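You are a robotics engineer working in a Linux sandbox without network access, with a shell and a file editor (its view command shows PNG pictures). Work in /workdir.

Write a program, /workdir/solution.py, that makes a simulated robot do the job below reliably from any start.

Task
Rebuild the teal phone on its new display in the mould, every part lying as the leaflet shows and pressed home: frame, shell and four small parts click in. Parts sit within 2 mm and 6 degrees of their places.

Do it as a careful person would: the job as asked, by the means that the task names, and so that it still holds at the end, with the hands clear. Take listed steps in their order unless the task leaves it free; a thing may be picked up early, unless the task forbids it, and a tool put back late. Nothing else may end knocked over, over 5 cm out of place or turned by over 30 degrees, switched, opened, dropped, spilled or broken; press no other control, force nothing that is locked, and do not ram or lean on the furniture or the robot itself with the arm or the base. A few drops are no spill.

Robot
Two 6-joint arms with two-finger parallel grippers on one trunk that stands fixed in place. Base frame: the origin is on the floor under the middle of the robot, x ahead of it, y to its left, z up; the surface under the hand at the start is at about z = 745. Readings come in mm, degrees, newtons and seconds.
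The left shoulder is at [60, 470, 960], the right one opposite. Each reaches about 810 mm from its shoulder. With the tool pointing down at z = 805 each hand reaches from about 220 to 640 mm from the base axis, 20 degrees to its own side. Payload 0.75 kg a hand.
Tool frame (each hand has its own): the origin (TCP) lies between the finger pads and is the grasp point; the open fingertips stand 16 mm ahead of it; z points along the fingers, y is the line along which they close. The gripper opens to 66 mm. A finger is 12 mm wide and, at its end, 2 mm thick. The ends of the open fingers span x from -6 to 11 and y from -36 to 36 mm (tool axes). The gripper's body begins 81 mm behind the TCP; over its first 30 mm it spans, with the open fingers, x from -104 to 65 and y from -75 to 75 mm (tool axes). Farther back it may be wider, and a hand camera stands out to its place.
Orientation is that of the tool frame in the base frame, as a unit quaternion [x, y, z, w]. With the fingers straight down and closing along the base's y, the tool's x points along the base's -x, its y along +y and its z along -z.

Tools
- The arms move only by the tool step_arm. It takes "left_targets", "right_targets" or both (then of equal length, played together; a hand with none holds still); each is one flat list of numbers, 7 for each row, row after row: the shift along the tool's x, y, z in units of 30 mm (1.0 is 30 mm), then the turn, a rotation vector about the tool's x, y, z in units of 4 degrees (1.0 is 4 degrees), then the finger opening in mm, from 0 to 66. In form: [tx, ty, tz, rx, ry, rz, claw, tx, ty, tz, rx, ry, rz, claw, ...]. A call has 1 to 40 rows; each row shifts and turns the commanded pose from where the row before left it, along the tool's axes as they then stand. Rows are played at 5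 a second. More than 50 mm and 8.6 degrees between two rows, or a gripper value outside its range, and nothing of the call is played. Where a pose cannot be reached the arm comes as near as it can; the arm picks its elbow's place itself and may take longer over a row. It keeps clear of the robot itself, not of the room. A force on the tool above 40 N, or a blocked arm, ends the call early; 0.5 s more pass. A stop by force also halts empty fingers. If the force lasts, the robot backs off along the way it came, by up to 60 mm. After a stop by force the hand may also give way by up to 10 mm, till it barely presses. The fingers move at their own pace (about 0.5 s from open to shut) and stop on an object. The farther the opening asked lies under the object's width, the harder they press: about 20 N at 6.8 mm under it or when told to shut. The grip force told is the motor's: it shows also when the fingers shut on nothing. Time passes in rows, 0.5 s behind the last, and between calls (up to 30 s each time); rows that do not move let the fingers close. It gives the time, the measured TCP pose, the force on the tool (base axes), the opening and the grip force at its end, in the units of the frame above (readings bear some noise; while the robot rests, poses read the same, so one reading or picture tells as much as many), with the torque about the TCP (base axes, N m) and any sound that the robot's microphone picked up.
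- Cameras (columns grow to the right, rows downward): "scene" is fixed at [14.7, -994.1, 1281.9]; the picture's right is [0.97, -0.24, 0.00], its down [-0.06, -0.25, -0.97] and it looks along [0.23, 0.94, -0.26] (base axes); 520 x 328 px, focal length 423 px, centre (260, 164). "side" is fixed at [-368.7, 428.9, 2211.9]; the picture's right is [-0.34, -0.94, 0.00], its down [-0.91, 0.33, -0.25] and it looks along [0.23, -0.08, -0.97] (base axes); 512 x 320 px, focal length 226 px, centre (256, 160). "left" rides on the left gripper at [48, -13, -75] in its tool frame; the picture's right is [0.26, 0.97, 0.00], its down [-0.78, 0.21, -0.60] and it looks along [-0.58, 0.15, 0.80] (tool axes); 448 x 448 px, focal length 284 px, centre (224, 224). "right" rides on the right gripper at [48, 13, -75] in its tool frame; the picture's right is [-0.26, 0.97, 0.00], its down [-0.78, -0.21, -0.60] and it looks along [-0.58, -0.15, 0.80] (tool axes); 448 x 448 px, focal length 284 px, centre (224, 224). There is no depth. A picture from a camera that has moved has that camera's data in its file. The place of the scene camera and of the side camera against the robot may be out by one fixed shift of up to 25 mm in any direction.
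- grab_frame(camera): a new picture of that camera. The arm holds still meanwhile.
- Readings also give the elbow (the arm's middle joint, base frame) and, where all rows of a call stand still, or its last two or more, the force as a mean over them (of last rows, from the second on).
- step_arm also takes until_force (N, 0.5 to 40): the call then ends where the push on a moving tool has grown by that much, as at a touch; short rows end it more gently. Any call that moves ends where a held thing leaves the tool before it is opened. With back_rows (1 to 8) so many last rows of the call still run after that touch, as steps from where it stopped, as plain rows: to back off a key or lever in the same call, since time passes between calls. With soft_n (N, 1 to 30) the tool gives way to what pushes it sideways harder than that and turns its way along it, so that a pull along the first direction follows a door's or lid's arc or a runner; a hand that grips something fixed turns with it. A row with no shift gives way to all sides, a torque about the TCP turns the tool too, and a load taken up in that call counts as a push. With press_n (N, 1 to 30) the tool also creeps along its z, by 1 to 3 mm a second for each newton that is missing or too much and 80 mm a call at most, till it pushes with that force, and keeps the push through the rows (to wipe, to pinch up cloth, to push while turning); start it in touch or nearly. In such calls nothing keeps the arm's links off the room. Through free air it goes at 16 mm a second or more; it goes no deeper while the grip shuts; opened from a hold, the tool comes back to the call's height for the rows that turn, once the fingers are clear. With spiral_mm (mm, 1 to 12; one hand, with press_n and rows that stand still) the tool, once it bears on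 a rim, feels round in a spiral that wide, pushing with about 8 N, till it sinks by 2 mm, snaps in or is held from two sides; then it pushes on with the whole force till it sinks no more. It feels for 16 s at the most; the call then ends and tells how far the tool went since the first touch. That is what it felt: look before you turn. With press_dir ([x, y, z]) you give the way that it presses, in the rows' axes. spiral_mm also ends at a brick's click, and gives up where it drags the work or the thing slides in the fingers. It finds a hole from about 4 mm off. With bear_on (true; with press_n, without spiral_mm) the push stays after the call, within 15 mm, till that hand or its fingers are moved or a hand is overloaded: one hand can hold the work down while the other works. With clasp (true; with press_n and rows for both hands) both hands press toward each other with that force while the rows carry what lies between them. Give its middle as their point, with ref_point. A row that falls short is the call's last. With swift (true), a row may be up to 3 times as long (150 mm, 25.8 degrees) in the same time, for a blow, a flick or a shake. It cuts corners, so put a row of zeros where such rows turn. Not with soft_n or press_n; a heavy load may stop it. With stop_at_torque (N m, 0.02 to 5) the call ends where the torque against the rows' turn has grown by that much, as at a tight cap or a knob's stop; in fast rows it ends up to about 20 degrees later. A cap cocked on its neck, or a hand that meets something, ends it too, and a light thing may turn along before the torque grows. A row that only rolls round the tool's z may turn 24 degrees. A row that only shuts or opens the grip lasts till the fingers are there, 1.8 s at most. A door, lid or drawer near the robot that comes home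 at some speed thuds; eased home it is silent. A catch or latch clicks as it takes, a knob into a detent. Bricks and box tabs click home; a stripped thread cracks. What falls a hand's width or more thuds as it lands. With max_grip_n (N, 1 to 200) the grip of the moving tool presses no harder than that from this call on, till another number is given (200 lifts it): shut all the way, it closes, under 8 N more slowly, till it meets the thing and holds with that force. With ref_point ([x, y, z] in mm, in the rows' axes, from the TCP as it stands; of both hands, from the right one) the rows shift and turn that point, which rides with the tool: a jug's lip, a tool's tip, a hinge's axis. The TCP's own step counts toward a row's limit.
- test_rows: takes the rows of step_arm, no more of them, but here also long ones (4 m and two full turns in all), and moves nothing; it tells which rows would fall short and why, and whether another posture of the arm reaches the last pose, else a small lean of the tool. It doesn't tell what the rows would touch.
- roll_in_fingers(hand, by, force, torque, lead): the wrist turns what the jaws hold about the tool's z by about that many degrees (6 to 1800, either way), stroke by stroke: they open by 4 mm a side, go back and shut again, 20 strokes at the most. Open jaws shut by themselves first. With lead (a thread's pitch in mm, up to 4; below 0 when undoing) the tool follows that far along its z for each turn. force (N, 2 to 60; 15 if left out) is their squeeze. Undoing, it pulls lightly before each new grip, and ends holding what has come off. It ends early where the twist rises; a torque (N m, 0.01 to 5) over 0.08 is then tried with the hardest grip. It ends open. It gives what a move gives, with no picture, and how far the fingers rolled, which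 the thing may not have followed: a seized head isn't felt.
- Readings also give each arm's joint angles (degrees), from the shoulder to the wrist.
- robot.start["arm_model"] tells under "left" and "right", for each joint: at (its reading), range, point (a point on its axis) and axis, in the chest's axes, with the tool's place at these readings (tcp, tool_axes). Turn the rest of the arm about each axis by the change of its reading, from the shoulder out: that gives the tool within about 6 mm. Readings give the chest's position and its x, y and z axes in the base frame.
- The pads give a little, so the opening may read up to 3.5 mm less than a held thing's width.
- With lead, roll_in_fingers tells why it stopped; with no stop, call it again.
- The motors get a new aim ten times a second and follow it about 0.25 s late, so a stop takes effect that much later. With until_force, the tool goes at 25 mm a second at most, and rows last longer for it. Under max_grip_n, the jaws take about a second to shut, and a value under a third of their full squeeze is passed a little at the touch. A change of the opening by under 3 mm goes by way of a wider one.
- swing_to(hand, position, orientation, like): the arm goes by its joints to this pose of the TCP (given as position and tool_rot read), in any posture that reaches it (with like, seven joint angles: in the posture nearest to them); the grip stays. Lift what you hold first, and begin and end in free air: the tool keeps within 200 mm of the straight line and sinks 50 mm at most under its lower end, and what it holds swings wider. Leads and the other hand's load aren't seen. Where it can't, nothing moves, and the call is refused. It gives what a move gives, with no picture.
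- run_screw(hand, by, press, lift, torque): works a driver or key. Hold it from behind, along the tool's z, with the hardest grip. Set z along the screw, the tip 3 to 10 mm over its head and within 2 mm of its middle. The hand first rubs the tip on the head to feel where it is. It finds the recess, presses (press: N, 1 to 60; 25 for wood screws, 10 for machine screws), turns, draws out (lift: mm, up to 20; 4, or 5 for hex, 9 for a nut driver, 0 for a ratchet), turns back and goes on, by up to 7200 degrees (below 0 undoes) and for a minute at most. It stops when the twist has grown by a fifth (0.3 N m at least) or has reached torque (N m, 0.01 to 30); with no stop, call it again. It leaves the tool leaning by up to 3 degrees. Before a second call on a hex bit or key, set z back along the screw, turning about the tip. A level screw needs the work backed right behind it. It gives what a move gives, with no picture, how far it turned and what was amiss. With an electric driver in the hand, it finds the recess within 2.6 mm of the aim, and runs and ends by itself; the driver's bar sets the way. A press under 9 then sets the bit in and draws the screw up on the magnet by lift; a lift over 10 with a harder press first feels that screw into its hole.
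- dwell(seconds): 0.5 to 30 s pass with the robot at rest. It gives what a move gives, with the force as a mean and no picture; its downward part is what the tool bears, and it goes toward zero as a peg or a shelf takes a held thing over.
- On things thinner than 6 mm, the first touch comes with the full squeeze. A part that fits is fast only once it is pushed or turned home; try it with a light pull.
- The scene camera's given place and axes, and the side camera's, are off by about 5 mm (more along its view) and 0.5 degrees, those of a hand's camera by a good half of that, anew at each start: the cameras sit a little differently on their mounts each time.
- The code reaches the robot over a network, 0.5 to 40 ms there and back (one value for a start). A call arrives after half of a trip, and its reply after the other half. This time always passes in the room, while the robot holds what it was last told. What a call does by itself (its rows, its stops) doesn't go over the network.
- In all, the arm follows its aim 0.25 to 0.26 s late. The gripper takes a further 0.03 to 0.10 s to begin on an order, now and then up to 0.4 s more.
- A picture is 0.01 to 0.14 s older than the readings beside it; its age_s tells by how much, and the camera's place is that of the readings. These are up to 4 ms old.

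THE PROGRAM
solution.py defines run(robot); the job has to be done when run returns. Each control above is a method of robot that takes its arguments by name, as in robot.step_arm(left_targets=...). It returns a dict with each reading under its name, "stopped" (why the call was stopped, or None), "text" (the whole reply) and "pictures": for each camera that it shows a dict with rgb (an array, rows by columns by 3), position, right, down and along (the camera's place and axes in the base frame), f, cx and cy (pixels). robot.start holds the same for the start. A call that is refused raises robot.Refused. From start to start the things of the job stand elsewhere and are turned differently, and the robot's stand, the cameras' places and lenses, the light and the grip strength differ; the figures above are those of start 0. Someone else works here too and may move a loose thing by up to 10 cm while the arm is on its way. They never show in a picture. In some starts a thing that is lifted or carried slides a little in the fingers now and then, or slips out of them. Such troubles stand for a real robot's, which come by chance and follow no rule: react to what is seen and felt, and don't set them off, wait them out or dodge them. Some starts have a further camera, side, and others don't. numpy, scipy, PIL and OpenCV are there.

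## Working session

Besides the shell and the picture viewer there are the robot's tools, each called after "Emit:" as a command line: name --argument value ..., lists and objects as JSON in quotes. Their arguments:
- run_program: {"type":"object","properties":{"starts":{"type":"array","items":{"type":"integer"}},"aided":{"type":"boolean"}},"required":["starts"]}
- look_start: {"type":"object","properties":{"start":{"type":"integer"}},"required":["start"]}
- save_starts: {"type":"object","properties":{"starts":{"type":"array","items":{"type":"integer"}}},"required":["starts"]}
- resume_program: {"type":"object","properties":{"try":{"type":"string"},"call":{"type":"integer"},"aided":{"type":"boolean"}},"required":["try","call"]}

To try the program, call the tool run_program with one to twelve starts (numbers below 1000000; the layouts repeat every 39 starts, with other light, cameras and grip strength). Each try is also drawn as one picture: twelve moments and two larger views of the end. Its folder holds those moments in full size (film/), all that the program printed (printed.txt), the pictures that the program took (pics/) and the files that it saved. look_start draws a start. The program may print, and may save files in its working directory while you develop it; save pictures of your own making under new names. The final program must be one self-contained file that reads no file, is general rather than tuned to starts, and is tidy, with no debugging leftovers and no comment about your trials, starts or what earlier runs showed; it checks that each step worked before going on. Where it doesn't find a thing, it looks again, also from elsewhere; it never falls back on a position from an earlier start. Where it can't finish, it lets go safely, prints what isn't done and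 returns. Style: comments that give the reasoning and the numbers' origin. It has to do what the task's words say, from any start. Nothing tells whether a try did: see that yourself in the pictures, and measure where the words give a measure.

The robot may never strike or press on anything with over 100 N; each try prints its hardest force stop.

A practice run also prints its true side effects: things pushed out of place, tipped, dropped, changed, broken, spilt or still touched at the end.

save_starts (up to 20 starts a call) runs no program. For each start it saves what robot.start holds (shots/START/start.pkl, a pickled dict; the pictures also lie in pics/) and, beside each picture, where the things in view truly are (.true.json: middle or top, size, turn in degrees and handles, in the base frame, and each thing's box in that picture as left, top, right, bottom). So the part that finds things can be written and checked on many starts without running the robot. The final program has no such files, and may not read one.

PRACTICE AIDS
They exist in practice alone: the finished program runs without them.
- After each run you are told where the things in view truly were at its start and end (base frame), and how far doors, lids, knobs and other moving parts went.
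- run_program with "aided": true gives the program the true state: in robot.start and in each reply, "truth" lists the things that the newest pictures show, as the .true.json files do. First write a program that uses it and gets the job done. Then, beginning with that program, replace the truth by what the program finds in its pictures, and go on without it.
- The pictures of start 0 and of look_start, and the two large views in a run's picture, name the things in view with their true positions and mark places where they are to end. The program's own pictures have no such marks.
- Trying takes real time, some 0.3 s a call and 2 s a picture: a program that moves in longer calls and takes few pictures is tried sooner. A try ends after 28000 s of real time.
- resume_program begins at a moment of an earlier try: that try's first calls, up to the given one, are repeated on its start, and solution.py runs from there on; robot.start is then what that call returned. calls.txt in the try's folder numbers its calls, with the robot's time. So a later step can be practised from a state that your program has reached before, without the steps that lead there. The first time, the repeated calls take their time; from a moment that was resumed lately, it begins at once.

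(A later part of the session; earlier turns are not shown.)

```bash
cd /workdir; cat src/c_model.py src/d_things.py
```

```text
# ---------------------------------------------------------------- shapes


def outline(x, y, length, width, radius, spacing=None):
    """Points round a rounded rectangle, anticlockwise, with their outward normals.

    Without spacing these are the polygon's corners; with it, evenly spread samples of its edge."""
    radius = min(radius, length / 2, width / 2)
    half = np.array([length / 2 - radius, width / 2 - radius])
    corners = half * np.array([[1, 1], [-1, 1], [-1, -1], [1, -1], [1, 1]])
    points, normals = [], []
    for k in range(4):
        if spacing:
            arc = round(radius * np.pi / 2 / spacing + 0.2)
            side = round(norm(corners[k + 1] - corners[k]) / spacing)
            angles = k + (np.arange(arc) + 0.5) / max(arc, 1)
            steps = (np.arange(side) + 1) / (side + 1)
        else:
            angles, steps = k + np.linspace(0, 1, 6 if radius else 1), []
        for angle, step in [(a, 0) for a in angles] + [(k + 1, s) for s in steps]:
            normal = np.array([np.cos(angle * np.pi / 2), np.sin(angle * np.pi / 2)])
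            points.append(corners[k] + step * (corners[k + 1] - corners[k]) + radius * normal)
            normals.append(normal)
    return np.reshape(points, (-1, 2)) + (x, y), np.reshape(normals, (-1, 2))


def lifted(points, z):
    return np.c_[points, np.full(len(points), float(z))]


def lattice(length, width, spacing):
    """Points spread evenly over a rectangle round the origin."""
    x, y = ((np.arange(n) + 0.5) / n * side - side / 2 for side in (length, width) for n in [max(1, round(side / spacing))])
    return np.stack(np.meshgrid(x, y, indexing='ij'), -1).reshape(-1, 2)


class Slab:
    """An upright block with a rounded-rectangle plan; with wall it is a rim round a pocket.

    edges names the edges that are crisp enough to measure on: t(op), f(oot), i(nner top), j (inner foot)."""

    def __init__(self, x, y, length, width, radius, z0, z1, top, side=None, wall=0, edges='t'):
        self.plan, self.z0, self.z1, self.wall, self.edges = (x, y, length, width, radius), z0, z1, wall, edges
        self.top, self.side = top, side or tuple(0.55 * c for c in top)
        inner = (x, y, length - 2 * wall, width - 2 * wall, max(radius - wall, 0.01 * radius))
        outer = outline(*self.plan)[0]
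        self.corners, self.radius = np.r_[lifted(outer, z0), lifted(outer, z1)], np.hypot(length, width) / 2
        self.lids, self.flanks = [lifted(outer, z1)], []
        rings = [outer]
        if wall:
            hole = outline(*inner)[0]
            rings.append(hole[::-1])
            self.lids = [lifted([outer[k - 1], outer[k], hole[k], hole[k - 1]], z1) for k in range(len(outer))]
        if z1 > z0:
            self.flanks = [np.r_[lifted([r[k - 1], r[k]], z0), lifted([r[k], r[k - 1]], z1)]
                           for r in rings for k in range(len(r))]
        spacing = np.clip((length + width) / 30, 1.2, 3)
        samples = [np.zeros((0, 7))]
        for kind in edges:
            points, normals = outline(*(inner if kind in 'ij' else self.plan), spacing)
            normals = -normals if kind in 'ij' else normals
            foot = kind in 'fj'
            samples.append(np.c_[lifted(points, z0 if foot else z1), lifted(normals, 0), np.full(len(points), foot)])
        self.samples = np.concatenate(samples)

    def covers(self, points):
        x, y, length, width, radius = self.plan
        beyond = np.abs(points - (x, y)) - (length / 2 - radius, width / 2 - radius)
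        distance = norm(np.maximum(beyond, 0), axis=-1) + np.minimum(beyond.max(-1), 0) - radius
        return (distance <= 0) & (distance > -(self.wall or np.inf))


GREEN, BLUE, BEIGE = (66, 115, 64), (88, 120, 150), (170, 163, 145)
METAL, GREY, DARK, BLACK = (175, 175, 170), (135, 138, 146), (58, 58, 62), (25, 25, 25)
RED, ORANGE, YELLOW, GOLD, TEAL = (135, 48, 42), (175, 105, 55), (200, 160, 45), (175, 140, 55), (42, 105, 118)
BOARD, NAVY, PALE, IVORY = (48, 95, 58), (45, 52, 115), (170, 174, 182), (200, 195, 175)


def mark(x, y, length, width, z, colour, radius=0, edges='t'):
    return Slab(x, y, length, width, radius, z, z, colour, edges=edges)


def disc(x, y, diameter, z, colour, edges='t'):
    return mark(x, y, diameter, diameter, z, colour, diameter / 2, edges)


SHAPES = dict(
    display=[Slab(0, 0, 128.2, 59, 7.1, 0, 1.3, BLACK, BLACK, edges='f'), mark(0, 0, 125.9, 56.4, 1.3, METAL, 5.7),
             mark(6, -4, 72.4, 8, 1.3, ORANGE), mark(51.3, 1, 18.2, 38.2, 1.3, (215, 140, 95)),
             mark(-33.2, -4, 6, 10.2, 1.3, YELLOW), mark(51.7, 10.1, 9, 12.1, 1.3, (70, 120, 170))],
    frame=[Slab(0, 0, 128.1, 59, 7, 0, 0.9, BLACK, BLACK), mark(0, 0, 120.1, 52.3, 0.9, GREY, 1),
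           mark(8.2, 0, 55.6, 52, 0.9, PALE, edges=''), mark(48.2, 0, 24.8, 52.4, 0.9, DARK),
           mark(-34.85, -9.1, 12, 13.1, 0.9, ORANGE), mark(-33.6, 18.35, 4.75, 5.15, 0.9, (160, 142, 40)),
           mark(8.5, 10.45, 36.2, 5.3, 0.9, (200, 204, 208)), mark(8.5, -10.45, 36.2, 5.3, 0.9, (200, 204, 208)),
           Slab(0, 0, 125.2, 55.85, 4.8, 0.9, 1.95, BLACK, BLACK, wall=1.7, edges='i')],
    shell=[Slab(0, 0, 127.9, 59, 7.1, 0, 6, TEAL, edges='tf'), disc(-39.5, 0.1, 4.1, 6, IVORY),
           disc(-39.5, 14, 13.7, 7.15, DARK)],
    vib=[Slab(0, 0, 8.3, 8.3, 4.15, 0, 3.3, METAL), disc(0, 0, 6.2, 3.7, (45, 85, 160))],
    ear=[Slab(0, 0, 6.6, 13.5, 0, 0, 2.85, METAL), mark(0, 0, 4, 10.9, 3.4, (140, 38, 35))],
    selfie=[Slab(0, 0, 8.1, 8.1, 0, 0, 2.85, (45, 45, 45)), disc(0, 0, 2.7, 4.6, (25, 32, 70))],
    jack=[Slab(0, 0, 13.5, 6.45, 0, 0, 4, IVORY, (150, 150, 135)), mark(5.55, 0, 2.35, 5.9, 4, DARK)],
    cam=[Slab(0, 0, 11, 11, 0, 0, 2.85, GOLD), Slab(0, 0, 8.15, 8.15, 4.075, 2.85, 4, (50, 50, 52), BLACK)],
    shield=[Slab(0, 0, 17.3, 25.2, 0, 0, 2, METAL), mark(0, 0, 11.95, 19.95, 2.35, ORANGE)],
    speaker=[Slab(0, 0, 18.9, 13, 0, 0, 4.2, (45, 45, 45)), mark(0, 0, 13, 9, 4.2, METAL)],
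    glass=[Slab(0, 0, 12, 12, 6, 0, 2.45, METAL), disc(0, 0, 10.6, 2.6, BLACK)],
    main=[Slab(0, 0, 27.8, 50.1, 0, 0, 1, BOARD, edges='tf'),
          disc(9.95, 21.05, 5.3, 1, (205, 180, 110)), disc(9.95, -21.05, 5.3, 1, (205, 180, 110)),
          disc(9.95, 21.05, 2.4, 1, DARK, ''), disc(9.95, -21.05, 2.4, 1, DARK, ''),
          Slab(-5.1, 14.05, 14.1, 14.1, 0, 1, 1.3, (140, 145, 120), wall=1.4, edges='ti'),
          Slab(10.2, 0, 3.2, 11.8, 0, 1, 2.4, DARK), Slab(-3, -9, 14.4, 22.25, 0, 1, 2.25, METAL),
          mark(-3.1, -3.5, 12.1, 9, 2.4, DARK), mark(-3.1, -14.2, 12.1, 9.45, 2.4, DARK)],
    charge=[Slab(0, 0, 19.9, 21.9, 0, 0, 0.8, NAVY, edges='tf'),
            disc(-6, 7.1, 5.6, 0.8, (190, 165, 105)), disc(-6, -6.9, 5.6, 0.8, (190, 165, 105)),
            disc(-6, 7.1, 2.6, 0.8, DARK, ''), disc(-6, -6.9, 2.6, 0.8, DARK, ''),
            Slab(0.2, 6.6, 3.4, 3.1, 0, 0.8, 1.7, GOLD), Slab(6.35, -2.1, 6.7, 8.2, 0, 0.8, 3.35, METAL)],
    batt=[Slab(0, 0, 52.9, 43.2, 0, 0, 4.55, (50, 50, 50)), mark(-22.5, 0, 7.3, 41.5, 4.55, YELLOW)],
    modules=[Slab(0, 0, 206, 204, 6, 0, 4.25, BLUE, edges='tf')],
    panels=[Slab(0, 0, 150, 262, 6, 0, 4.05, BEIGE, edges='tf')],
    mould=[Slab(0, 0, 176, 106, 6, 0, 13.6, METAL, (60, 85, 55)), Slab(0, 0, 116.2, 44.1, 0, 13.6, 22, RED, (35, 18, 15))],
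)

# Where the parts wait on their rests (the rests' own axes); all lie on pedestals whose tops are 13 mm up.
WAITING = dict(
    panels=dict(display=(0, -90), frame=(0, 0), shell=(0, 90)),
    modules=dict(vib=(-78, -78), ear=(-32, -78), selfie=(14, -78), jack=(66, -78), cam=(-78, -22), shield=(-26, -22),
                 speaker=(28, -22), glass=(80, -22), main=(-72, 56), charge=(-16, 56), batt=(58, 56)),
    mould={})
STATIONS = list(WAITING)
PEDESTAL, TABLE, TABLE_EDGE = 13, 745, 215

# Pedestals and posts are not measured on: they only hide things and stand in the way.
SHAPES['modules'] += [Slab(*at, *((18.5, 16.5) if part == 'shield' else np.multiply(SHAPES[part][0].plan[2:4], 0.8)),
                           0, 4.2, PEDESTAL, BLUE, edges='') for part, at in WAITING['modules'].items()]
SHAPES['panels'] += [Slab(x, y, 8, 44, 0, 4.05, PEDESTAL, BEIGE, edges='')
                     for _, y in WAITING['panels'].values() for x in (-46, 46)]
SHAPES['posts'] = [Slab(x * i, y * j, *size, 0, 13.6, 27.5, GREY, edges='')
                   for x, y, *size in ((50, 33, 12, 6), (67.4, 16, 6, 12)) for i in (-1, 1) for j in (-1, 1)]


# Turns after which a part looks the same again.
REPEATS = dict(vib=1, glass=1, selfie=90, cam=90, ear=180, shield=180, speaker=180)


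def corners(part, place):
    return carry(place, np.concatenate([slab.corners for slab in SHAPES[part]]))


def radius(thing):
    return SHAPES[thing][0].radius
```

```bash
cd /workdir; cat src/e_vision.py
```

```text
# ---------------------------------------------------------------- seeing

FINE = 4  # shapes are drawn this many times finer than the picture


def in_front(polygon, near=20):
    """A polygon in a camera's frame, cut off where it reaches behind the camera."""
    kept = []
    for a, b in zip(polygon, np.roll(polygon, -1, 0)):
        if a[2] >= near:
            kept.append(a)
        if (a[2] >= near) != (b[2] >= near):
            kept.append(a + (b - a) * (near - a[2]) / (b[2] - a[2]))
    return np.array(kept) if kept else polygon


class View:
    """One picture with its camera's pose, and what the shapes would look like in it."""

    def __init__(self, picture, camera=None):
        self.image = np.sqrt(picture['rgb'].astype(np.float32) + 12)  # evens out shadow and glare
        self.focal, self.centre = picture['f'], np.array([picture['cx'], picture['cy']]) - 0.5
        axes = np.array([picture['right'], picture['down'], picture['along']]).T
        self.told = pose(picture['position'], Rotation.from_matrix(axes).as_matrix())
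        self.camera = self.told if camera is None else camera
        self.size = np.array(self.image.shape[1::-1])
        self.hidden = np.zeros(self.image.shape[:2], np.uint8)

    def pixels(self, points):
        """Pixel positions of points given in the camera's frame."""
        return points[..., :2] / np.maximum(points[..., 2:], 1) * self.focal + self.centre

    def project(self, points):
        return self.pixels(carry(inv(self.camera), points))

    def is_clear(self, pixels, margin=0):
        """Whether these pixels lie in the picture and not behind the fingers."""
        inside = np.all((pixels >= margin) & (pixels <= self.size - 1 - margin), -1)
        u, v = np.moveaxis(np.clip(np.rint(pixels), 0, self.size - 1).astype(int), -1, 0)
        return inside & (self.hidden[v, u] == 0)

    def hide(self, points):
        """Leave out of account what lies behind the body with these corners."""
        hull = cv2.convexHull(np.rint(self.project(points)).astype(np.int32))
        cv2.polylines(cv2.fillConvexPoly(self.hidden, hull, 1), [hull], True, 1, 2)

    def draw(self, bodies, ground=GREEN, window=None):
        """Paint (shape, pose) pairs in order. Gives the colours, and which slab shows at each fine pixel."""
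        low, high = window if window is not None else (np.zeros(2, int), self.size)
        shape = tuple((high - low)[::-1] * FINE)
        colours, owner = np.empty(shape + (3,), np.uint8), np.zeros(shape, np.int16)
        colours[:] = ground
        number = 0
        for slabs, place in bodies:
            to_camera = inv(self.camera) @ place
            for slab in slabs:
                number += 1
                for faces, colour in ((slab.flanks, slab.side), (slab.lids, slab.top)):
                    if not len(faces):
                        continue
                    faces = carry(to_camera, faces)
                    if len(faces) == 1:
                        faces = in_front(faces[0])[None]
                    fine = (self.pixels(faces) - low + 0.5) * FINE - 0.5
                    after = np.roll(fine, -1, 1)
                    facing = (fine[..., 0] * after[..., 1] - fine[..., 1] * after[..., 0]).sum(1) < 0
                    shown = (fine.max(1) > 0).all(1) & (fine.min(1) < shape[::-1]).all(1)
                    for polygon in np.rint(fine[facing & shown & (faces[..., 2].min(1) > 15)] * 16).astype(np.int32):
                        cv2.fillConvexPoly(colours, polygon, colour, shift=4)
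                        cv2.fillConvexPoly(owner, polygon, number, shift=4)
        small = cv2.resize(colours, tuple(high - low), interpolation=cv2.INTER_AREA).astype(np.float32)
        return np.sqrt(cv2.GaussianBlur(small, (0, 0), 0.7) + 12), owner


def cross_sections(image, pixels, normals, offsets):
    """The image's colours along each normal, averaged over three lines side by side."""
    along = normals[:, ::-1] * (1, -1)
    lines = pixels[:, None] + normals[:, None] * offsets[:, None]
    return sum(cv2.remap(image, (lines + k * along[:, None]).astype(np.float32), None, cv2.INTER_LINEAR,
                         borderMode=cv2.BORDER_REPLICATE) for k in (-1, 0, 1)) / 3


class Edges:
    """Points on the shapes' visible edges, each with how well the picture matches at shifts across it."""

    def __init__(self, view, bodies, wanted, reach):
        rows, number = [np.zeros((0, 9))], 0
        for index, (slabs, place) in enumerate(bodies):
            for slab in slabs:
                number += 1
                if index in wanted:
                    s = slab.samples
                    rows.append(np.c_[carry(place, s[:, :3]), s[:, 3:6] @ place[:3, :3].T, s[:, 6],
                                      np.tile((number, index), (len(s), 1))])
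        rows = np.concatenate(rows)
        points = carry(inv(view.camera), rows[:, :3])
        outward = rows[:, 3:6] @ view.camera[:3, :3]
        up = np.array([place[:3, 2] for _, place in bodies])[rows[:, 8].astype(int)] @ view.camera[:3, :3]
        pixels = view.pixels(points)
        normals = (view.pixels(points + np.cross(up, outward) * 0.1) - pixels)[:, ::-1] * (-1, 1)
        normals /= norm(normals, axis=1, keepdims=True) + 1e-9
        keep = (points[:, 2] > 20) & ((rows[:, 6] == 0) | ((outward * points).sum(1) < 0))
        for offset in (-2.5, 0, 2.5):
            keep &= view.is_clear(pixels + offset * normals, 1)
        self.shifts = np.arange(-reach, reach + 0.25, 0.5)
        self.scores = np.zeros((0, len(self.shifts)))
        if keep.any():
            low = np.maximum(pixels[keep].min(0).astype(int) - 8, 0)
            drawn, owner = view.draw(bodies, GREEN, (low, np.minimum(pixels[keep].max(0).astype(int) + 9, view.size)))
            u, v = np.rint((pixels[keep] - low + 0.5) * FINE - 0.5).astype(int).T
            model = cross_sections(drawn, pixels[keep] - low, normals[keep], np.arange(-6, 7) / 2)
            model -= model.mean(1, keepdims=True)
            contrast = norm(model, axis=(1, 2))
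            # An edge counts if nothing drawn later covers it and it stands out from what lies behind.
            shows = (cv2.dilate(owner, np.ones((5, 5)))[v, u] == rows[keep, 7]) & (contrast > 2)
            keep[keep] = shows
        self.points, self.pixels, self.normals = rows[keep, :3], pixels[keep], normals[keep]
        self.slab, self.body, self.rows = rows[keep, 7].astype(int), rows[keep, 8].astype(int), rows[keep]
        if keep.any():
            model, contrast = model[shows], contrast[shows, None]
            seen = cross_sections(view.image, self.pixels, self.normals, np.arange(-reach - 3, reach + 3.25, 0.5))
            seen = np.lib.stride_tricks.sliding_window_view(seen, 13, axis=1)
            seen = seen - seen.mean(3, keepdims=True)
            # Normalised correlation, damped where the picture is much fainter than the model.
            spread = np.sqrt((seen ** 2).sum((2, 3)) + 0.5 + (0.2 * contrast) ** 2)
            self.scores = np.einsum('nsck,nkc->ns', seen, model) / contrast / spread

    def match(self, expected, width):
        """For each point the best matching shift near the expected one, and a weight for it."""
        s = self.scores
        peaks = (s[:, 1:-1] >= s[:, :-2]) & (s[:, 1:-1] >= s[:, 2:])
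        merit = np.clip(s[:, 1:-1] - 0.4, 0, 1) ** 2 * peaks
        best = np.argmax(merit / (1 + ((self.shifts[1:-1] - expected[:, None]) / width) ** 2), 1)
        left, top, right = (s[np.arange(len(s)), best + k] for k in range(3))
        found = self.shifts[best + 1] + 0.25 * (right - left) / np.maximum(2 * top - left - right, 1e-6)
        found += 0.5 / FINE  # filled polygons come out half a fine pixel too large
        weight = merit[np.arange(len(s)), best] / 0.25 / (1 + ((found - expected) / width) ** 2) ** 2
        return np.where(weight > 0, found, expected), np.minimum(weight, 1)

    def slopes(self, view, pivot):
        """How far each point moves across its edge as its body shifts and turns in the pivot's frame."""
        to_camera = inv(view.camera) @ pivot
        local = carry(inv(pivot), self.points)
        points = carry(to_camera, local)
        pull = np.c_[self.normals, -(self.normals * points[:, :2]).sum(1) / points[:, 2]] * view.focal / points[:, 2:]
        pull = pull @ to_camera[:3, :3]
        return np.c_[pull, np.cross(local, pull) * np.pi / 180]


Fit = namedtuple('Fit', 'motion share count doubt')


def spread(*deviations):
    return np.diag(np.square(deviations))


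def align(views, bodies, wanted, pivot, leeway, reaches):
    """Find the motion of the wanted bodies, as one, that brings their edges onto those in the pictures.

    leeway: the covariance of their shift along and turn about the pivot's axes. reaches: pixels
    searched in each pass. Gives the motion, the share of the edge points that agree with it, their
    number, and the covariance that is left."""
    prior, motion = np.linalg.inv(leeway), np.eye(4)
    for reach in reaches:
        moved = [(slabs, motion @ place if k in wanted else place) for k, (slabs, place) in enumerate(bodies)]
        edges = [Edges(view, moved, wanted, reach) for view in views]
        if min(len(edge.points) for edge in edges) < 4:
            return Fit(motion, 0.0, 0, leeway)
        parts = [edge.slopes(view, motion @ pivot) for edge, view in zip(edges, views)]
        slopes, so_far, step = np.concatenate(parts), twist(inv(pivot) @ motion @ pivot), np.zeros(6)
        for width in np.geomspace(reach, 0.7, 8):
            found, weight = np.hstack([edge.match(part @ step, width) for edge, part in zip(edges, parts)])
            weighted = slopes.T * weight / max(0.6, width / 2) ** 2  # edges are good to about 0.6 px
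            information = weighted @ slopes + prior
            step = np.linalg.solve(information, weighted @ found - prior @ so_far)
        motion = motion @ pivot @ untwist(step) @ inv(pivot)
    return Fit(motion, np.mean(weight > 0.15), np.sum(weight > 0.15), np.linalg.inv(information))


def from_above(view, plane, half, scale):
    """The picture laid onto a plane: a square map of this half width (mm) at scale mm a pixel."""
    ticks = np.arange(-round(half / scale), round(half / scale) + 1) * scale
    grid = np.stack(np.meshgrid(ticks, -ticks) + (np.zeros((len(ticks),) * 2),), -1)
    points = carry(inv(view.camera) @ plane, grid)
    pixels = view.pixels(points)
    coarser = scale * view.focal / norm(plane[:3, 3] - view.camera[:3, 3])
    image = cv2.GaussianBlur(view.image, (0, 0), coarser / 2) if coarser > 1.2 else view.image
    return cv2.remap(image, pixels.astype(np.float32), None, cv2.INTER_LINEAR), \
        view.is_clear(pixels) & (points[..., 2] > 20)


def search(view, bodies, centre, height, size, half, yaws, scale, ground=GREEN):
    """Slide and turn a drawing of the bodies (posed about their own origin) over the picture.

    They are sought within half of centre, their main face lying height above it; size is the radius
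    that the drawing covers. Gives the best pose and its correlation."""
    plane = flat(*centre[:2], centre[2] + height)
    seen, clear = from_above(view, plane, half + size, scale)
    backdrop = np.sqrt(np.array(ground, np.float32) + 12)
    seen = (seen - backdrop) * clear[..., None]
    n = 2 * round(size / scale) + 1
    above = View(dict(rgb=np.zeros((n, n, 3)), f=1e5 / scale, cx=n / 2, cy=n / 2, position=(0, 0, 1e5),
                      right=(1, 0, 0), down=(0, -1, 0), along=(0, 0, -1)))
    drawing = above.draw(bodies, ground)[0] - backdrop
    best = (-1, None)
    for yaw in yaws:
        turned = cv2.warpAffine(drawing, cv2.getRotationMatrix2D(((n - 1) / 2,) * 2, float(yaw), 1), (n, n))
        turned -= turned.mean((0, 1))
        region = cv2.dilate((np.abs(turned - turned[0, 0]).sum(2) > 0.3).astype(np.float32), np.ones((9, 9)))
        score = masked_correlation(seen, clear.astype(np.float32), turned, region)
        row, column = np.unravel_index(np.argmax(score), score.shape)
        if score[row, column] > best[0]:
            middle = (len(score) - 1) / 2
            best = score[row, column], flat(centre[0] + (column - middle) * scale,
                                            centre[1] - (row - middle) * scale, centre[2], yaw)
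    return best[1], best[0]


def masked_correlation(seen, clear, drawing, region):
    """Normalised correlation over the pixels that are both in the drawing's region and in clear view."""
    def slide(a, b):
        return cv2.matchTemplate(np.ascontiguousarray(a, np.float32), np.ascontiguousarray(b, np.float32), cv2.TM_CCORR)

    drawing = drawing * region[..., None]
    count = slide(clear, region) + 1
    product, seen_power = slide(seen, drawing), slide((seen ** 2).sum(2), region)
    drawn_power = slide(clear, (drawing ** 2).sum(2))
    for k in range(3):
        seen_sum, drawn_sum = slide(seen[..., k], region), slide(clear, drawing[..., k])
        product -= seen_sum * drawn_sum / count
        seen_power -= seen_sum ** 2 / count
        drawn_power -= drawn_sum ** 2 / count
    drawn_power = np.maximum(drawn_power, 0) + 1
    score = product / np.sqrt((np.maximum(seen_power, 0) + 0.1 * drawn_power) * drawn_power)
    return score * np.minimum(count / region.sum() / 0.7, 1)  # mostly hidden matches count less


def dark_edge(image, pixels, normals, reach):
    """How far along each normal the picture steps from finger black to something lighter, and by how much."""
    offsets = np.arange(-reach, reach + 0.1, 0.25)
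    grey = cross_sections(image, pixels, normals, offsets).mean(2)
    rise = (grey[:, 8:] - grey[:, :-8]) * (grey[:, :-8] < np.median(grey.min(1)) + 3.5)
    around = np.clip(rise.argmax(1), 5, rise.shape[1] - 6)[:, None] + np.arange(-5, 6)
    peak = np.take_along_axis(rise, around, 1)
    peak = np.maximum(peak - peak.max(1, keepdims=True) / 2, 0) + 1e-9
    return (peak * offsets[around + 4]).sum(1) / peak.sum(1), rise.max(1)
```

```bash
cd /workdir; cat src/f_hand.py
```

```text
# ---------------------------------------------------------------- the hands

# A finger as the hand camera shows it: tool x, distance out from the finger's inner face, tool z.
FINGER_EDGES = np.array([[(14.61, 15.36, -15), (8.08, 2.78, 15.83)], [(8.38, 0.02, 15.83), (-1.53, 0.02, 15.91)],
                         [(-1.53, 0.02, 15.91), (-17.7, 4.44, -30)]])
FINGER_BODY = np.array([(8.4, 0, 15.9), (8.1, 2.8, 15.9), (-1.5, 0, 15.9), (-1.5, 2.8, 15.9),
                        (22.4, 6.6, -52), (22.4, 30.5, -52), (-25.7, 6.6, -52), (-25.7, 30.5, -52)])
TIP = np.array([3.4, 0, 15.9])  # midway between the fingertips' ends


def on_finger(points, side, opening):
    return (points + (0, opening / 2, 0)) * (1, side, 1)


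def fingers_and_body(opening, shut):
    """Points in the tool that fill the room which the fingers sweep between two openings, and the body's front."""
    points = [(x, side * y, TIP[2] - up) for up in (0, 4, 8, 14, 22, 32) for side in (-1, 1)
              for x in np.linspace(-1.5 - 0.35 * up, 8.4 + 0.21 * up, 5)
              for y in np.linspace(shut / 2, opening / 2 + 2.8 + 0.41 * up, 5)]
    return np.r_[points, lifted(lattice(175, 156, 6) - (19.5, 0), -75)]


def gripping(place, yaw, height=0, lean=0):
    """The tool's pose with its fingertips at this height over a place."""
    return place @ flat(z=height, yaw=yaw) @ pose(axes=turn((0, lean, 0)) @ DOWN) @ pose(-TIP)


class Hand(Arm):
    """An arm with its camera, and what it has learnt from its pictures.

    The readings are off by millimetres and degrees, mostly because each joint's zero is off. A Kalman filter
    follows these six errors together with the stations' places (x, y, z and yaw each). The waist's error is taken
    as nil, so each hand has places of its own."""

    def __init__(self, robot, side):
        super().__init__(robot, side)
        self.mount = inv(self.pose) @ View(robot.start['pictures'][side]).told
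        self.bias, self.place, self.unsure = np.zeros(6), {}, set()  # unsure: stations that must be sought anew
        self.doubt = spread(0, 0.6, 0.6, 2.5, 2.5, 4, *[0] * 4 * len(STATIONS))
        self.free = []  # the upward force read (the joints' friction) at each step of a free descent
        self.local = np.eye(4)  # what the last picture showed beyond the joints' errors

    @property
    def tool(self):
        """Where the tool truly is."""
        return self.local @ self.forward(self.joints(self.pose) + self.bias)

    @property
    def tip(self):
        return carry(self.tool, TIP)

    def look(self):
        self.local = np.eye(4)
        reply = self.robot.grab_frame(camera=self.side)
        self.listen(reply)
        view = View(reply['pictures'][self.side], self.tool @ self.mount)
        for side in (-1, 1):
            view.hide(carry(self.tool, on_finger(FINGER_BODY, side, self.opening)))
        view.opening, view.fingers = self.grip, view.hidden.copy()
        if self.part:
            view.hide(corners(self.part, self.tool @ self.held))
        return view

    def loosen(self, station, shift, yaw, height=0):
        """Allow for a station having moved by about so much."""
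        k = 6 + 4 * STATIONS.index(station)
        self.doubt[k:k + 4, k:k + 4] += spread(shift, shift, height, yaw)

    def fix(self, view, station, bodies):
        """Learn from a picture of a station, given as bodies in its own axes. Tells whether it was recognised."""
        pivot, place, k = pose(self.tip), self.place[station], 6 + 4 * STATIONS.index(station)
        effect = np.zeros((6, len(self.doubt)))  # how the station seems to move with each unknown
        effect[:, :6] = -self.gearing(self.joints(self.pose) + self.bias, self.tip)
        effect[:3, k:k + 3], effect[5, k + 3] = np.eye(3), 1
        effect[:3, k + 3] = np.cross((0, 0, np.pi / 180), self.tip - place[:3, 3])
        leeway = effect @ self.doubt @ effect.T + spread(0.3, 0.3, 0.3, 0.15, 0.15, 0.15)
        pixels = 2 * np.sqrt(np.trace(leeway[:3, :3])) * view.focal / (view.camera[2, 3] - TABLE) + 3
        reaches = [reach for reach in (16, 9) if reach < 1.5 * pixels] + [5, 2]
        fit = align([view], [(slabs, place @ at) for slabs, at in bodies], range(len(bodies)), pivot, leeway, reaches)
        seen = twist(inv(pivot) @ fit.motion @ pivot)
        log('fix', station, reaches[0], fit.share, fit.count, seen, 'sd', np.sqrt(np.diag(fit.doubt)))
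        view.entry.update(station=station, cam=inv(fit.motion @ place) @ view.camera, bodies=bodies, share=fit.share)
        if fit.share < 0.42 or fit.count < 12:
            return False
        gain = self.doubt @ effect.T @ np.linalg.inv(leeway)
        step, tool = gain @ seen, inv(fit.motion @ place) @ self.tool
        # Large steps are good only to first order, and the joints' errors change a little with posture.
        self.doubt += spread(*0.1 * step) - gain @ (leeway - fit.doubt) @ gain.T
        self.doubt[1:6, 1:6] += 0.01 ** 2 * np.eye(5)
        self.bias += step[:6]
        for name, change in zip(STATIONS, step[6:].reshape(-1, 4)):
            if name in self.place:
                self.place[name] = flat(*self.place[name][:3, 3] + change[:3], yaw_of(self.place[name]) + change[3])
        self.local = np.eye(4)
        self.local = self.place[station] @ tool @ inv(self.tool)
        view.camera = self.tool @ self.mount
        return True

    def calibrate(self, views):
        """Fit the camera's place on the hand to the fingers' outlines. Gives the share of them that it explains."""
        steps = np.linspace(0.12, 0.88, 12)[:, None, None]
        samples = (FINGER_EDGES[:, 0] * (1 - steps) + FINGER_EDGES[:, 1] * steps).reshape(-1, 3)
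        ahead = samples + 0.01 * np.tile(FINGER_EDGES[:, 1] - FINGER_EDGES[:, 0], (len(steps), 1))
        prior, change = np.diag(1 / np.square([3, 3, 3, 0.3, 0.3, 0.3])), np.zeros(6)
        for reach in (30, 20, 12, 6, 3, 3):
            slopes, found = [], []
            for view, side in ((view, side) for view in views for side in (-1, 1)):
                def pixels(points, extra=0):
                    return view.pixels(carry(inv(self.mount @ untwist(change + extra)), on_finger(points, side, view.opening)))
                at = pixels(samples)
                normals = (pixels(ahead) - at)[:, ::-1] * (-side, side)
                normals /= norm(normals, axis=1, keepdims=True)
                shift, strength = dark_edge(view.image, at, normals, reach)
                keep = (strength > 1.2) & np.all((at > 2) & (at < view.size - 3), 1)
                slopes.append(np.array([((pixels(samples, k) - at) * normals).sum(1) * 100 for k in np.eye(6) / 100]).T[keep])
                found.append(shift[keep])
            slopes, found, step = np.concatenate(slopes), np.concatenate(found), np.zeros(6)
            for width in np.geomspace(reach, max(reach / 8, 0.3), 8):
                weighted = slopes.T / (1 + ((found - slopes @ step) / width) ** 2) / width ** 2
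                step = np.linalg.solve(weighted @ slopes + prior, weighted @ found - prior @ change)
            change += step
        share = np.sum(np.abs(found - slopes @ step) < 0.5) / (2 * len(views) * len(samples))
        if share > 0.75:
            self.mount = self.mount @ untwist(change)
        return share

    def aim(self, goal, start=None):
        """The command that brings the tool to goal: each joint leads by its friction, the way it turns from start."""
        joints = self.joints(inv(self.local) @ goal)
        way = joints - self.joints(inv(self.local) @ (self.tool if start is None else start))
        return self.forward(self.weightless(joints - self.bias) + STICTION * np.clip(way / 0.1, -1, 1))

    def go(self, goal):
        self.swing(self.aim(goal))

    def travel(self, goal, clear=TABLE + 110, pace=45, **options):
        """Go to a pose far off, keeping the fingertips at least this high on the way."""
        command, start, rows = self.command, self.tool, []
        for stop in (flat(z=max(0, clear - self.tip[2])) @ start, flat(z=max(0, clear - carry(goal, TIP)[2])) @ goal, goal):
            if norm(twist(inv(start) @ stop)) > 1e-6:
                rows += self.line(self.aim(stop, start), pace)
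                self.command, start = rows[-1], stop
        self.command = command
        self.play(rows + rows[-1:], **options)

    def fingers(self, opening, force=200):
        self.grip = float(np.clip(opening, 0, 66))
        self.play([self.command], max_grip_n=force)

    def bearings(self, point):
        """Level directions at a point, inward and sideways, and how far the tool goes each way for a mm of descent.

        On this slant shoulder, elbow and waist all keep turning one way, so none of them sticks. Going inward
        at twice the rate, the shoulder would stand still."""
        outward, reach = self.outward(point), norm((point - self.shoulder)[:2])
        elbow_alone = np.tan(np.arccos(min(reach / (norm(UPPER_ARM) + FOREARM), 0.97)))
        return np.array([-outward, self.mirror * np.cross((0, 0, 1), outward)]), np.array([min(0.3, elbow_alone / 2), 0.2])

    def slant(self, point):
        ways, rates = self.bearings(point)
        return rates @ ways - (0, 0, 1)

    def above(self, goal, height):
        return flat(*-height * self.slant(goal[:3, 3])) @ goal

    def edge_down(self, drop, aside):
        """One short step down, and as nearly so far aside as no joint has to turn back for."""
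        ways, rates = self.bearings(self.tip)
        self.swing(flat(*np.clip(ways @ aside, 0, 2.2 * drop * rates) @ ways - (0, 0, drop)) @ self.command)

    def run_in(self, goal, height):
        """Come down from some 15 mm higher to this height over goal, which takes up the slack in the joints."""
        self.go(self.above(goal, height + 7))
        self.go(self.above(goal, height))
        self.free = [self.force[2]]

    def bearing(self):
        """How hard the hand bears on something. Friction alone reads as about 2.4 N on the way down."""
        return self.force[2] - np.clip(np.median(self.free), 2, 3.5)

    def creep(self, goal, height=0, slanting=True):
        """Come down towards goal, to this height over it or until something bears or clicks. Gives the height left."""
        target, clicks = carry(goal, TIP), self.clicks
        slant = self.slant(goal[:3, 3]) if slanting else np.array([0, 0, -1])
        for _ in range(25):
            left = self.tip[2] - target[2]
            if left < height + 0.35 or self.bearing() > 2.5 or self.clicks != clicks:
                break
            if slanting and left > 2:
                self.free.append(self.force[2])
            drop = np.clip(0.55 * (left - height), 0.9, 4)
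            self.edge_down(drop, drop * slant + 0.7 * (target - left * slant - self.tip))
        return self.tip[2] - target[2]

    def push(self, force):
        """Make the fingertips push straight down with this much more force."""
        torques = -force * self.gearing(self.joints(self.pose), carry(self.pose, TIP))[2] * 180 / np.pi / 1000
        self.swing(self.forward(self.joints(self.command) + torques / STIFFNESS))

    def relax(self):
        """Take every joint's command back to the middle of its stiction: the hand stays, and no push is left."""
        self.swing(self.forward(self.weightless(self.joints(self.pose))))

    def haul(self, motion, press):
        """Press on what the fingertips touch, and slide it over the table by this motion."""
        goal = motion @ self.tool
        self.play([self.command] * 2, press_n=press)
        self.play(self.line(self.aim(goal), 10) + [self.aim(goal)] * 8, press_n=press)
        for _ in range(3):
            miss = (goal - self.tool)[:2, 3]
            log('slid', miss, self.force, self.opening)
            if norm(miss) < 12:
                break
            further = flat(*0.8 * miss) @ self.command
            self.play(self.line(further, 5) + [further] * 10, press_n=press)
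        self.relax()  # the arm is wound up by some 30 mm, and would spring on when lifted

    def rise(self, height):
        """Go up from the relaxed state. The first millimetres are by shoulder and wrist alone, which is straightest."""
        start, step = self.tip[2], np.array([0, -0.4, 0, 0, 0.35, 0])
        joints = self.joints(self.command) - STICTION * (0, 1, 0, 0, 0, 0)
        for count in range(1, 5):
            self.swing(self.forward(joints + step * count))
            if self.tip[2] > start + 4:
                break
        self.swing(flat(z=start + height - self.tip[2]) @ self.forward(self.joints(self.command) - STICTION * (0, 0, 1, 0, 0, 0)))

    def vantage(self, point, distance):
        """A tool pose that shows point in the free part of the picture, leaning outward as far as reach demands."""
        outward = self.outward(point)
        ray = self.mount[:3, :3] @ (0, -0.3, 1)
        for lean in range(0, 60, 5):
            axes = turn((0, 0, np.degrees(np.arctan2(outward[1], outward[0])))) @ turn((0, -lean, 0)) @ DOWN
            tool = pose(point - axes @ (self.mount[:3, 3] + distance * ray / norm(ray)), axes)
            if self.spare(tool) > 35:
                break
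        return tool
```

```bash
cd /workdir; cat src/g_relief.py src/g_bench.py
```

```text
# ---------------------------------------------------------------- the lie of the land


class Relief:
    """How high things stand on the table, on a grid of millimetres."""

    CORNER, SIZE = np.array([100, -640]), np.array([700, 1280])

    def __init__(self, bodies, table):
        self.heights, self.table = np.full(self.SIZE, table, np.float32), table
        lids = [carry(place, lid) for slabs, place in bodies for slab in slabs for lid in slab.lids]
        for lid in sorted(lids, key=lambda lid: lid[:, 2].mean()):
            corners_ = np.rint((lid[:, :2] - self.CORNER)[:, ::-1] * 16).astype(np.int32)
            cv2.fillConvexPoly(self.heights, corners_, float(lid[:, 2].mean()), shift=4)
        self.sure = cv2.erode(self.heights, np.ones((3, 3)))  # without the doubtful millimetre along each edge

    def cell(self, points):
        return tuple(np.moveaxis(np.clip(np.rint(points[..., :2] - self.CORNER), 0, self.SIZE - 1).astype(int), -1, 0))

    def at(self, points):
        return self.heights[self.cell(points)]

    def under(self, part, place, margin):
        """The heights under a part and so far round it."""
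        return self.at(carry(place, lifted(lattice(*np.add(SHAPES[part][0].plan[2:4], 2 * margin), 1.5), 0)))

    def clearing(self, part, place, margin):
        """The nearest point, no higher than a part lies, where the ground is level so far round it."""
        points = place[:2, 3] + lattice(300, 300, 5)
        for point in points[np.argsort(norm(points - place[:2, 3], axis=1))]:
            heights = self.under(part, flat(*point, 0, yaw_of(place)), margin)
            if point[0] > TABLE_EDGE + radius(part) and heights.max() < min(heights.min(), corners(part, place)[:, 2].min() + 2) + 1:
                return np.r_[point, heights.max()]
        raise Stuck('there is no room on the table')

    def route(self, part, start, goal, shoulder):
        """Points about 4 mm apart from start to goal, keeping off edges where the part would tip over if it slipped."""
        coarse = cv2.dilate(self.heights, np.ones((5, 5)))[::4, ::4]
        size, n = np.add(SHAPES[part][0].plan[2:4], 12 if radius(part) < 50 else 0), 2 * int(radius(part) / 4) + 7
        yaw = yaw_of(start) + wrap(yaw_of(goal) - yaw_of(start), 180) / 2
        local = carry(flat(yaw=-yaw), lifted(lattice(4 * n, 4 * n, 4), 0))[:, :2].reshape(n, n, 2)
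        inside = np.all(np.abs(local) < size / 2, -1)
        cost = 5 + cv2.morphologyEx(self.heights, cv2.MORPH_GRADIENT, np.ones((15, 15)))[::4, ::4] * min(1, 10 / radius(part))
        for k in range(2):
            one, other = (cv2.dilate(coarse, np.uint8(inside & (side * local[..., k] > size[k] / 5)), borderType=cv2.BORDER_REPLICATE)
                          for side in (-1, 1))
            cost += np.abs(one - other) * (size.min() / size[k]) ** 3  # a long part tipped endwise is still easy to grip
        points = np.indices(cost.shape).reshape(2, -1).T * 4 + self.CORNER
        stretch = max(norm(end[:2, 3] - shoulder[:2]) for end in (start, goal))
        cost = cost.ravel() + np.maximum(norm(points - shoulder[:2], axis=1) - stretch - 5, 0)
        cost += np.maximum(TABLE_EDGE + 55 - points[:, 0], 0)
        cells = np.arange(cost.size).reshape(coarse.shape)[2:-2, 2:-2].ravel()
        hops = np.array([(0, 1), (1, 0), (1, 1), (1, -1), (1, 2), (2, 1), (1, -2), (2, -1)])
        here, there = np.tile(cells, len(hops)), (cells + (hops @ (coarse.shape[1], 1))[:, None]).ravel()
        graph = coo_matrix(((cost[here] + cost[there]) * norm(points[here] - points[there], axis=1), (here, there)), (cost.size,) * 2)
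        first, last = (norm(points - end[:2, 3], axis=1).argmin() for end in (start, goal))
        onward, way = csgraph.dijkstra(graph, False, last, True)[1], [first]
        while way[-1] != last:
            way.append(onward[way[-1]])
        return np.r_[[start[:2, 3]], points[way[1:-1]], [goal[:2, 3]]]


def along(route, count):
    """So many points evenly along a route, from its first to its last."""
    gone = np.r_[0, np.cumsum(norm(np.diff(route, axis=0), axis=1))]
    return np.array([np.interp(np.linspace(0, gone[-1], count), gone, line) for line in route.T]).T


def length_of(route):
    return norm(np.diff(route, axis=0), axis=1).sum()


# ---------------------------------------------------------------- finding a part that may lie any way up


def tones(image):
    """Colours as two hues and a brightness, on log scales, so that light and shade change only the last."""
    logs = 2 * np.log(image)
    return np.stack([logs[..., 0] - logs[..., 1], logs[..., 2] - logs[..., 1], logs.mean(-1)], -1)


def likelihood(seen, expected, deviations):
    return np.exp(-0.5 * (((seen - expected) / deviations) ** 2).sum(-1)) / np.prod(deviations, -1)


class Stray:
    """Weighs poses of a part by how much better its colours explain the pictures than what was there without it."""

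    def __init__(self, part, relief):
        self.part, self.relief, self.views, body = part, relief, [], SHAPES[part][0]
        spacing = np.sqrt(np.prod(body.plan[2:4]) / np.clip(20 * body.radius, 100, 300))
        plan = lattice(*body.plan[2:4], spacing)
        plan = plan[body.covers(plan)]
        top = np.array([(slab.z1, *slab.top) for slab in SHAPES[part]])
        top = top[np.max([k * slab.covers(plan) for k, slab in enumerate(SHAPES[part])], 0)]
        faces = [(np.c_[plan, top[:, 0]], (0, 0, spacing ** 2), top[:, 1:]), (lifted(plan, 0), (0, 0, -spacing ** 2), body.top)]
        rim, normals = outline(*body.plan, spacing)
        layers = int(np.ceil(body.z1 / spacing / 1.5))
        faces += [(lifted(rim, (k + 0.5) / layers * body.z1), lifted(normals, 0) * spacing * body.z1 / layers, body.side)
                  for k in range(layers)]
        self.points, self.areas, colours = (np.concatenate([np.broadcast_to(face[k], face[0].shape) for face in faces]) for k in range(3))
        self.areas = self.areas / (len(plan) * spacing ** 2)
        self.colours, self.kinds = np.unique(colours, axis=0, return_inverse=True)
        self.middle, self.random = np.array([0, 0, body.z1 / 2]), np.random.default_rng(0)

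    def add(self, view, bodies, before=None):
        """Take in a picture, with the known things in it and perhaps an earlier picture from the same place."""
        seen, drawn = tones(view.image), tones(view.draw(bodies)[0])
        seen -= np.median((seen - drawn)[view.hidden == 0], 0)  # the light's colour and strength
        anything, shaded = likelihood(seen, (0, 0, 4.3), (0.5, 0.5, 1)), (0.17, 0.17, 0.55)
        other = 0.5 * likelihood(seen, drawn, shaded) + 0.5 * anything
        if before is not None:
            grid = np.moveaxis(np.indices(view.hidden.shape)[::-1], 0, -1)
            rays = np.dstack([(grid - view.centre) / view.focal, np.ones(view.hidden.shape)]) @ view.camera[:3, :3].T
            ground = view.camera[:3, 3] + rays * (view.camera[2, 3] - self.relief.table - 15) / np.maximum(-rays[..., 2:], 0.05)
            pixels = before.project(ground).astype(np.float32)
            now, then = (tones(cv2.GaussianBlur(image, (0, 0), 0.8)) for image in (view.image, cv2.remap(
                before.image, pixels, None, cv2.INTER_LINEAR, borderMode=cv2.BORDER_REPLICATE)))
            same = likelihood(now, then, 0.04 + 0.25 * cv2.morphologyEx(then, cv2.MORPH_GRADIENT, np.ones((3, 3))))
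            shadow = likelihood(now, then - (0, 0, 0.3), (0.08, 0.08, 0.35))
            other = np.where(before.is_clear(pixels, 2), 0.9 * same + 0.07 * shadow + 0.03 * anything, other)
        odds = np.array([np.log((0.85 * likelihood(seen, tones(np.sqrt(colour + 12.0)), shaded) + 0.15 * anything) / other)
                         for colour in self.colours])
        self.views.append((view, np.pad(np.clip(odds, -3, 5) * (view.hidden == 0), ((0, 0), (1, 1), (1, 1))).astype(np.float32)))

    def weigh(self, places, axes):
        """Let parts with their middles over these places down till they touch. Gives the middles and the scores."""
        offsets, areas = (rows @ axes.transpose(0, 2, 1) for rows in (self.points - self.middle, self.areas))
        level = offsets + lifted(places[:, :2], 0)[:, None]
        middles = np.c_[places[:, :2], (self.relief.sure[self.relief.cell(level)] - offsets[..., 2]).max(1)]
        scores = -0.5 * (middles[:, 2] - self.relief.at(middles)) / np.sqrt(radius(self.part))  # things come to rest low
        for view, odds in self.views:
            rays = offsets + (middles - view.camera[:3, 3])[:, None]
            u, v = np.moveaxis(np.clip(view.pixels(rays @ view.camera[:3, :3]) + 1.5, 0, view.size + 1).astype(int), -1, 0)
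            shown = np.maximum(-(areas * rays).sum(2), 0) / norm(rays[:, :1], axis=2)
            scores += (shown * odds[self.kinds.ravel(), v, u]).sum(1)
        return middles, scores

    def guesses(self, centres, reach):
        """The best poses within reach of any of these points, each with its score; no two alike, the best one first."""
        size, random, body = radius(self.part), self.random, SHAPES[self.part][0]
        places = np.concatenate([lattice(2 * reach, 2 * reach, min(size / 3, reach / 8)) + centre[:2] for centre in centres])
        places, promise = np.c_[places, self.relief.at(places) + body.z1], 0
        for view, odds in self.views:
            across = int(min(body.plan[2:4]) * view.focal / (view.camera[2, 3] - self.relief.table)) | 1
            u, v = np.clip(view.project(places) + 1.5, 0, view.size + 1).astype(int).T
            promise += cv2.blur(odds.max(0), (across, across))[v, u]
        places = random.choice(places[np.argsort(-promise)[:150]], 1500)
        # Most parts land face up; some turn over, and a stout one may stay on its side.
        rolls = random.choice([0, 0, 180, 90 * (body.z1 > 2.4 and size < 14)], len(places))
        axes = Rotation.from_euler('ZXZ', np.c_[random.uniform(0, 360, len(places)), rolls, 90 * random.integers(0, 4, len(places))], degrees=True).as_matrix()
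        places, scores = self.weigh(places, axes)
        for stride, count in zip(np.geomspace(1, 0.04, 22), np.geomspace(300, 24, 22).astype(int)):
            best = np.argsort(-scores)[:count]
            tries = np.repeat(best, 8)
            steps = stride * random.normal(size=(len(tries), 6)) * (random.random((len(tries), 6)) < 0.5)
            tried = turn(steps[:, 3:] * (12, 12, 25)) @ axes[tries]
            moved, gained = self.weigh(places[tries] + steps[:, :3] * (1 + size / 4), tried)
            pick = gained.reshape(-1, 8).argmax(1) + 8 * np.arange(count)
            better = gained[pick] > scores[best]
            for old, new in ((places, moved), (axes, tried), (scores, gained)):
                old[best[better]] = new[pick[better]]
        found = []
        for k in np.argsort(-scores):
            guess = pose(places[k], axes[k]) @ pose(-self.middle)
            if len(found) < 4 and all(norm((guess - other)[:2, 3]) > size or guess[:3, 2] @ other[:3, 2] < 0.5 for _, other in found):
                found.append((scores[k], guess))
        return found

# ---------------------------------------------------------------- what is where

LYING = spread(1.5, 1.5, 0.02, 0.02, 0.02, 5)  # leeway of a part that lies flat where it is expected
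PROPPED = spread(1.5, 1.5, 1.5, 6, 6, 5)  # and of one that may lean on something
NAMES = dict(panels='panel rest', modules='module rest', mould='mould', display='display', frame='mid frame',
             vib='vibration motor', selfie='selfie camera', ear='earpiece', main='main board', shield='shield lid',
             cam='main camera', charge='charging board', speaker='loudspeaker', jack='headphone jack', batt='battery',
             shell='shell', glass='camera glass')


class Bench:
    """Which parts lie on or by each station, posed in its axes; and how the hands find them."""

    def __init__(self):
        self.parts = {station: {part: flat(*at, PEDESTAL) for part, at in parts.items()}
                      for station, parts in WAITING.items()}
        self.route, self.references = None, []  # the last route surveyed, and each picture of it with its tool pose

    def station_of(self, part):
        return next((station for station in STATIONS if part in self.parts[station]), None)

    def bodies(self, station, without=None):
        lying = [(SHAPES[part], at) for part, at in self.parts[station].items() if part != without]
        return [(SHAPES[station], np.eye(4))] + lying + [(SHAPES['posts'], np.eye(4))] * (station == 'mould')

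    def sight(self, hand, station, near, half):
        """Seek a station in a new picture, within half of a point. Tells whether it was found."""
        view, bodies = hand.look(), self.bodies(station)
        yaws = np.arange(-180, 0 if station == 'mould' else 180, 8)  # the bare mould looks the same both ways round
        place, score = search(view, bodies, near, 0.7 * PEDESTAL, radius(station) + 12, half, yaws, 3)
        log('sight', station, score, place[:3, 3], yaw_of(place))
        if score < 0.4:
            return False
        hand.loosen(station, 15, 6, 0 if station in hand.place else 3)
        hand.place[station] = flat(*place[:2, 3], hand.place.get(station, place)[2, 3], yaw_of(place))
        return hand.fix(view, station, bodies)

    def locate(self, hand, station, spot):
        """Look over a spot, and then round about it, until the station is found; then look again from right over it."""
        hand.grip = hand.grip if hand.part else 66
        for aside in ((0, 0), (-60, 100), (-60, -100), (100, 0), (0, 0)):
            near = np.r_[np.add(spot, aside), TABLE]
            hand.travel(hand.vantage(near, 330))
            if self.sight(hand, station, near, 220):
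                hand.travel(hand.vantage(hand.place[station][:3, 3], 250))
                if hand.fix(hand.look(), station, self.bodies(station)):
                    hand.unsure.discard(station)
                    return
        raise Trouble(f'the {NAMES[station]} was not found')

    def watch(self, hand, station, without=None):
        """Take a picture at a station and learn from it, leaving out a part that may have moved.

        Gives the view, its camera posed in the station's axes, and whether the station was recognised."""
        view = hand.look()
        if without:
            view.hide(corners(without, hand.place[station] @ self.parts[station][without]))
        hand.loosen(station, 0.2, 0.1)
        known = hand.fix(view, station, self.bodies(station))
        view.hidden, view.camera = view.fingers, inv(hand.place[station]) @ view.camera
        return view, known

    def confirm(self, hand, station, without=None):
        """Watch a station that has to be there."""
        view, known = self.watch(hand, station, without)
        if not known:
            hand.unsure.add(station)
            raise Trouble(f'the {NAMES[station]} is not where it was')
        return view

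    def measure(self, views, station, part, at, leeway, reaches=(7, 3, 2)):
        """Fit one part, expected at this pose in a station's axes, in pictures. Gives its pose and the fit."""
        bodies = self.bodies(station, part)
        fit = align(views, bodies + [(SHAPES[part], at)], [len(bodies)], at, leeway, reaches)
        log('measure', part, fit.share, fit.count, twist(inv(at) @ fit.motion @ at))
        return fit.motion @ at, fit

    def follow_phone(self, view):
        """The phone has some play between the mould's posts: measure where it now lies."""
        lying = self.parts['mould']
        fit = align([view], self.bodies('mould'), range(1, len(lying) + 1), np.eye(4), spread(0.3, 0.3, 0.02, 0.02, 0.02, 0.2), (2, 2))
        log('phone', fit.share, twist(fit.motion))
        if fit.share > 0.6:
            lying.update({part: fit.motion @ at for part, at in lying.items()})

    def surroundings(self, hand, without=None):
        """All that a hand knows of, posed in its own axes."""
        return [(slabs, place @ at) for station, place in hand.place.items() for slabs, at in self.bodies(station, without)]

    def relief(self, hand, without):
        return Relief(self.surroundings(hand, without), np.mean([place[2, 3] for place in hand.place.values()]))

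    def survey(self, hand, part, route):
        """Take pictures along the route that a part is to go. Should it slip, it shows as the difference."""
        distance, station = 150 + 1.7 * radius(part), self.station_of(part)
        spacing = 0.42 * distance  # so that every spot is seen from two or three sides
        if length_of(route) < spacing:
            sideways = hand.bearings(np.r_[route[0], 0])[0][1, :2]
            route = route.mean(0) + np.outer((-0.5, 0.5), spacing * sideways)
        self.route, self.references, hand.grip = route, [], 66
        for point in along(route, int(np.ceil(length_of(route) / spacing - 0.01)) + 1)[::-1]:
            tool = hand.vantage(np.r_[point, TABLE + 15], distance)
            hand.travel(tool, TABLE + 60, max_grip_n=200)
            view = hand.look()
            view.hide(corners(part, hand.place[station] @ self.parts[station][part] @ np.diag([1.2, 1.2, 1, 1])))
            self.references.append((tool, view))

    def seek(self, hand, part, last):
        """Find a part that has gone astray on its route or near its last known pose, and list it with the nearest station."""
        bodies, hand.grip = self.surroundings(hand), 66
        stray = Stray(part, self.relief(hand, part))
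        for tool, before in self.references:
            hand.travel(tool, TABLE + 60, max_grip_n=200)
            stray.add(hand.look(), bodies, before)
        centres = list(along(self.route, 6))
        for aside in (None, (0, 0), (0, 110), (0, -110), (90, 0), (-70, 0)):
            if aside:
                centres = [last[:2, 3] + aside]
                for side in (-30, 30):
                    hand.travel(hand.vantage(np.r_[centres[0] + (0, side), TABLE + 15], 190 + 1.7 * radius(part)), TABLE + 60)
                    stray.add(hand.look(), bodies)
            for score, guess in stray.guesses(centres, 70)[:2]:
                log('guess', part, score, guess[:3, 3], yaw_of(guess), tilt_of(guess), truth(part))
                if score > 1.5 and self.examine(hand, stray, guess, yaw_of(last)):
                    return
        raise Stuck(f'the {NAMES[part]} was not found')

    def examine(self, hand, stray, guess, last_yaw):
        """Look at a guess closely from two sides. If the part is there, note how it lies."""
        part, station = stray.part, min(hand.place, key=lambda name: norm((hand.place[name] - guess)[:2, 3]))
        outward, views = hand.outward(guess[:3, 3]), []
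        top = stray.relief.under(part, level(guess), 45).max()
        self.parts[station][part] = inv(hand.place[station]) @ guess
        for side in (-80, 80):
            height = max(guess[2, 3] + 22 + radius(part) / 2, top + 12)
            over = gripping(flat(*guess[:2, 3], height), np.degrees(np.arctan2(outward[1], outward[0])) + side) @ flat(x=12)
            if hand.spare(over) < 5:
                over = hand.vantage(guess[:3, 3] + side / 3 * np.cross((0, 0, 1), outward), 130 + radius(part))
            hand.travel(over, TABLE + 45)
            views.append(self.watch(hand, station, part)[0])
        del self.parts[station][part]
        for view in views:
            close = copy.copy(view)
            close.camera = hand.place[station] @ view.camera
            stray.add(close, self.surroundings(hand))
        score, guess = stray.guesses([guess[:2, 3]], 4 + radius(part) / 4)[0]
        log('close', part, score, guess[:3, 3], yaw_of(guess), tilt_of(guess))
        if score < 3:
            return False
        at = inv(hand.place[station]) @ guess
        if tilt_of(at) < 60:
            measured, fit = self.measure(views, station, part, at, spread(1, 1, 1, 5, 5, 5), (5, 3, 2))
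            at = measured if fit.share > 0.4 else at
            expected = last_yaw - yaw_of(hand.place[station])
            at = at @ flat(yaw=expected + wrap(yaw_of(at) - expected, REPEATS.get(part, 360)) - yaw_of(at))
            ground = stray.relief.under(part, hand.place[station] @ level(at), 0)
            lying = flat(*at[:2, 3], ground.max() - hand.place[station][2, 3], yaw_of(at))
            if np.abs(corners(part, at) - corners(part, lying)).max() < 1.5:
                at = lying
        log('STRAY', part, station, (hand.place[station] @ at)[:3, 3], turn_of(flat(yaw=-yaw_of(at)) @ at), yaw_of(hand.place[station] @ at), truth(part))
        self.parts[station][part] = at
        return True
```

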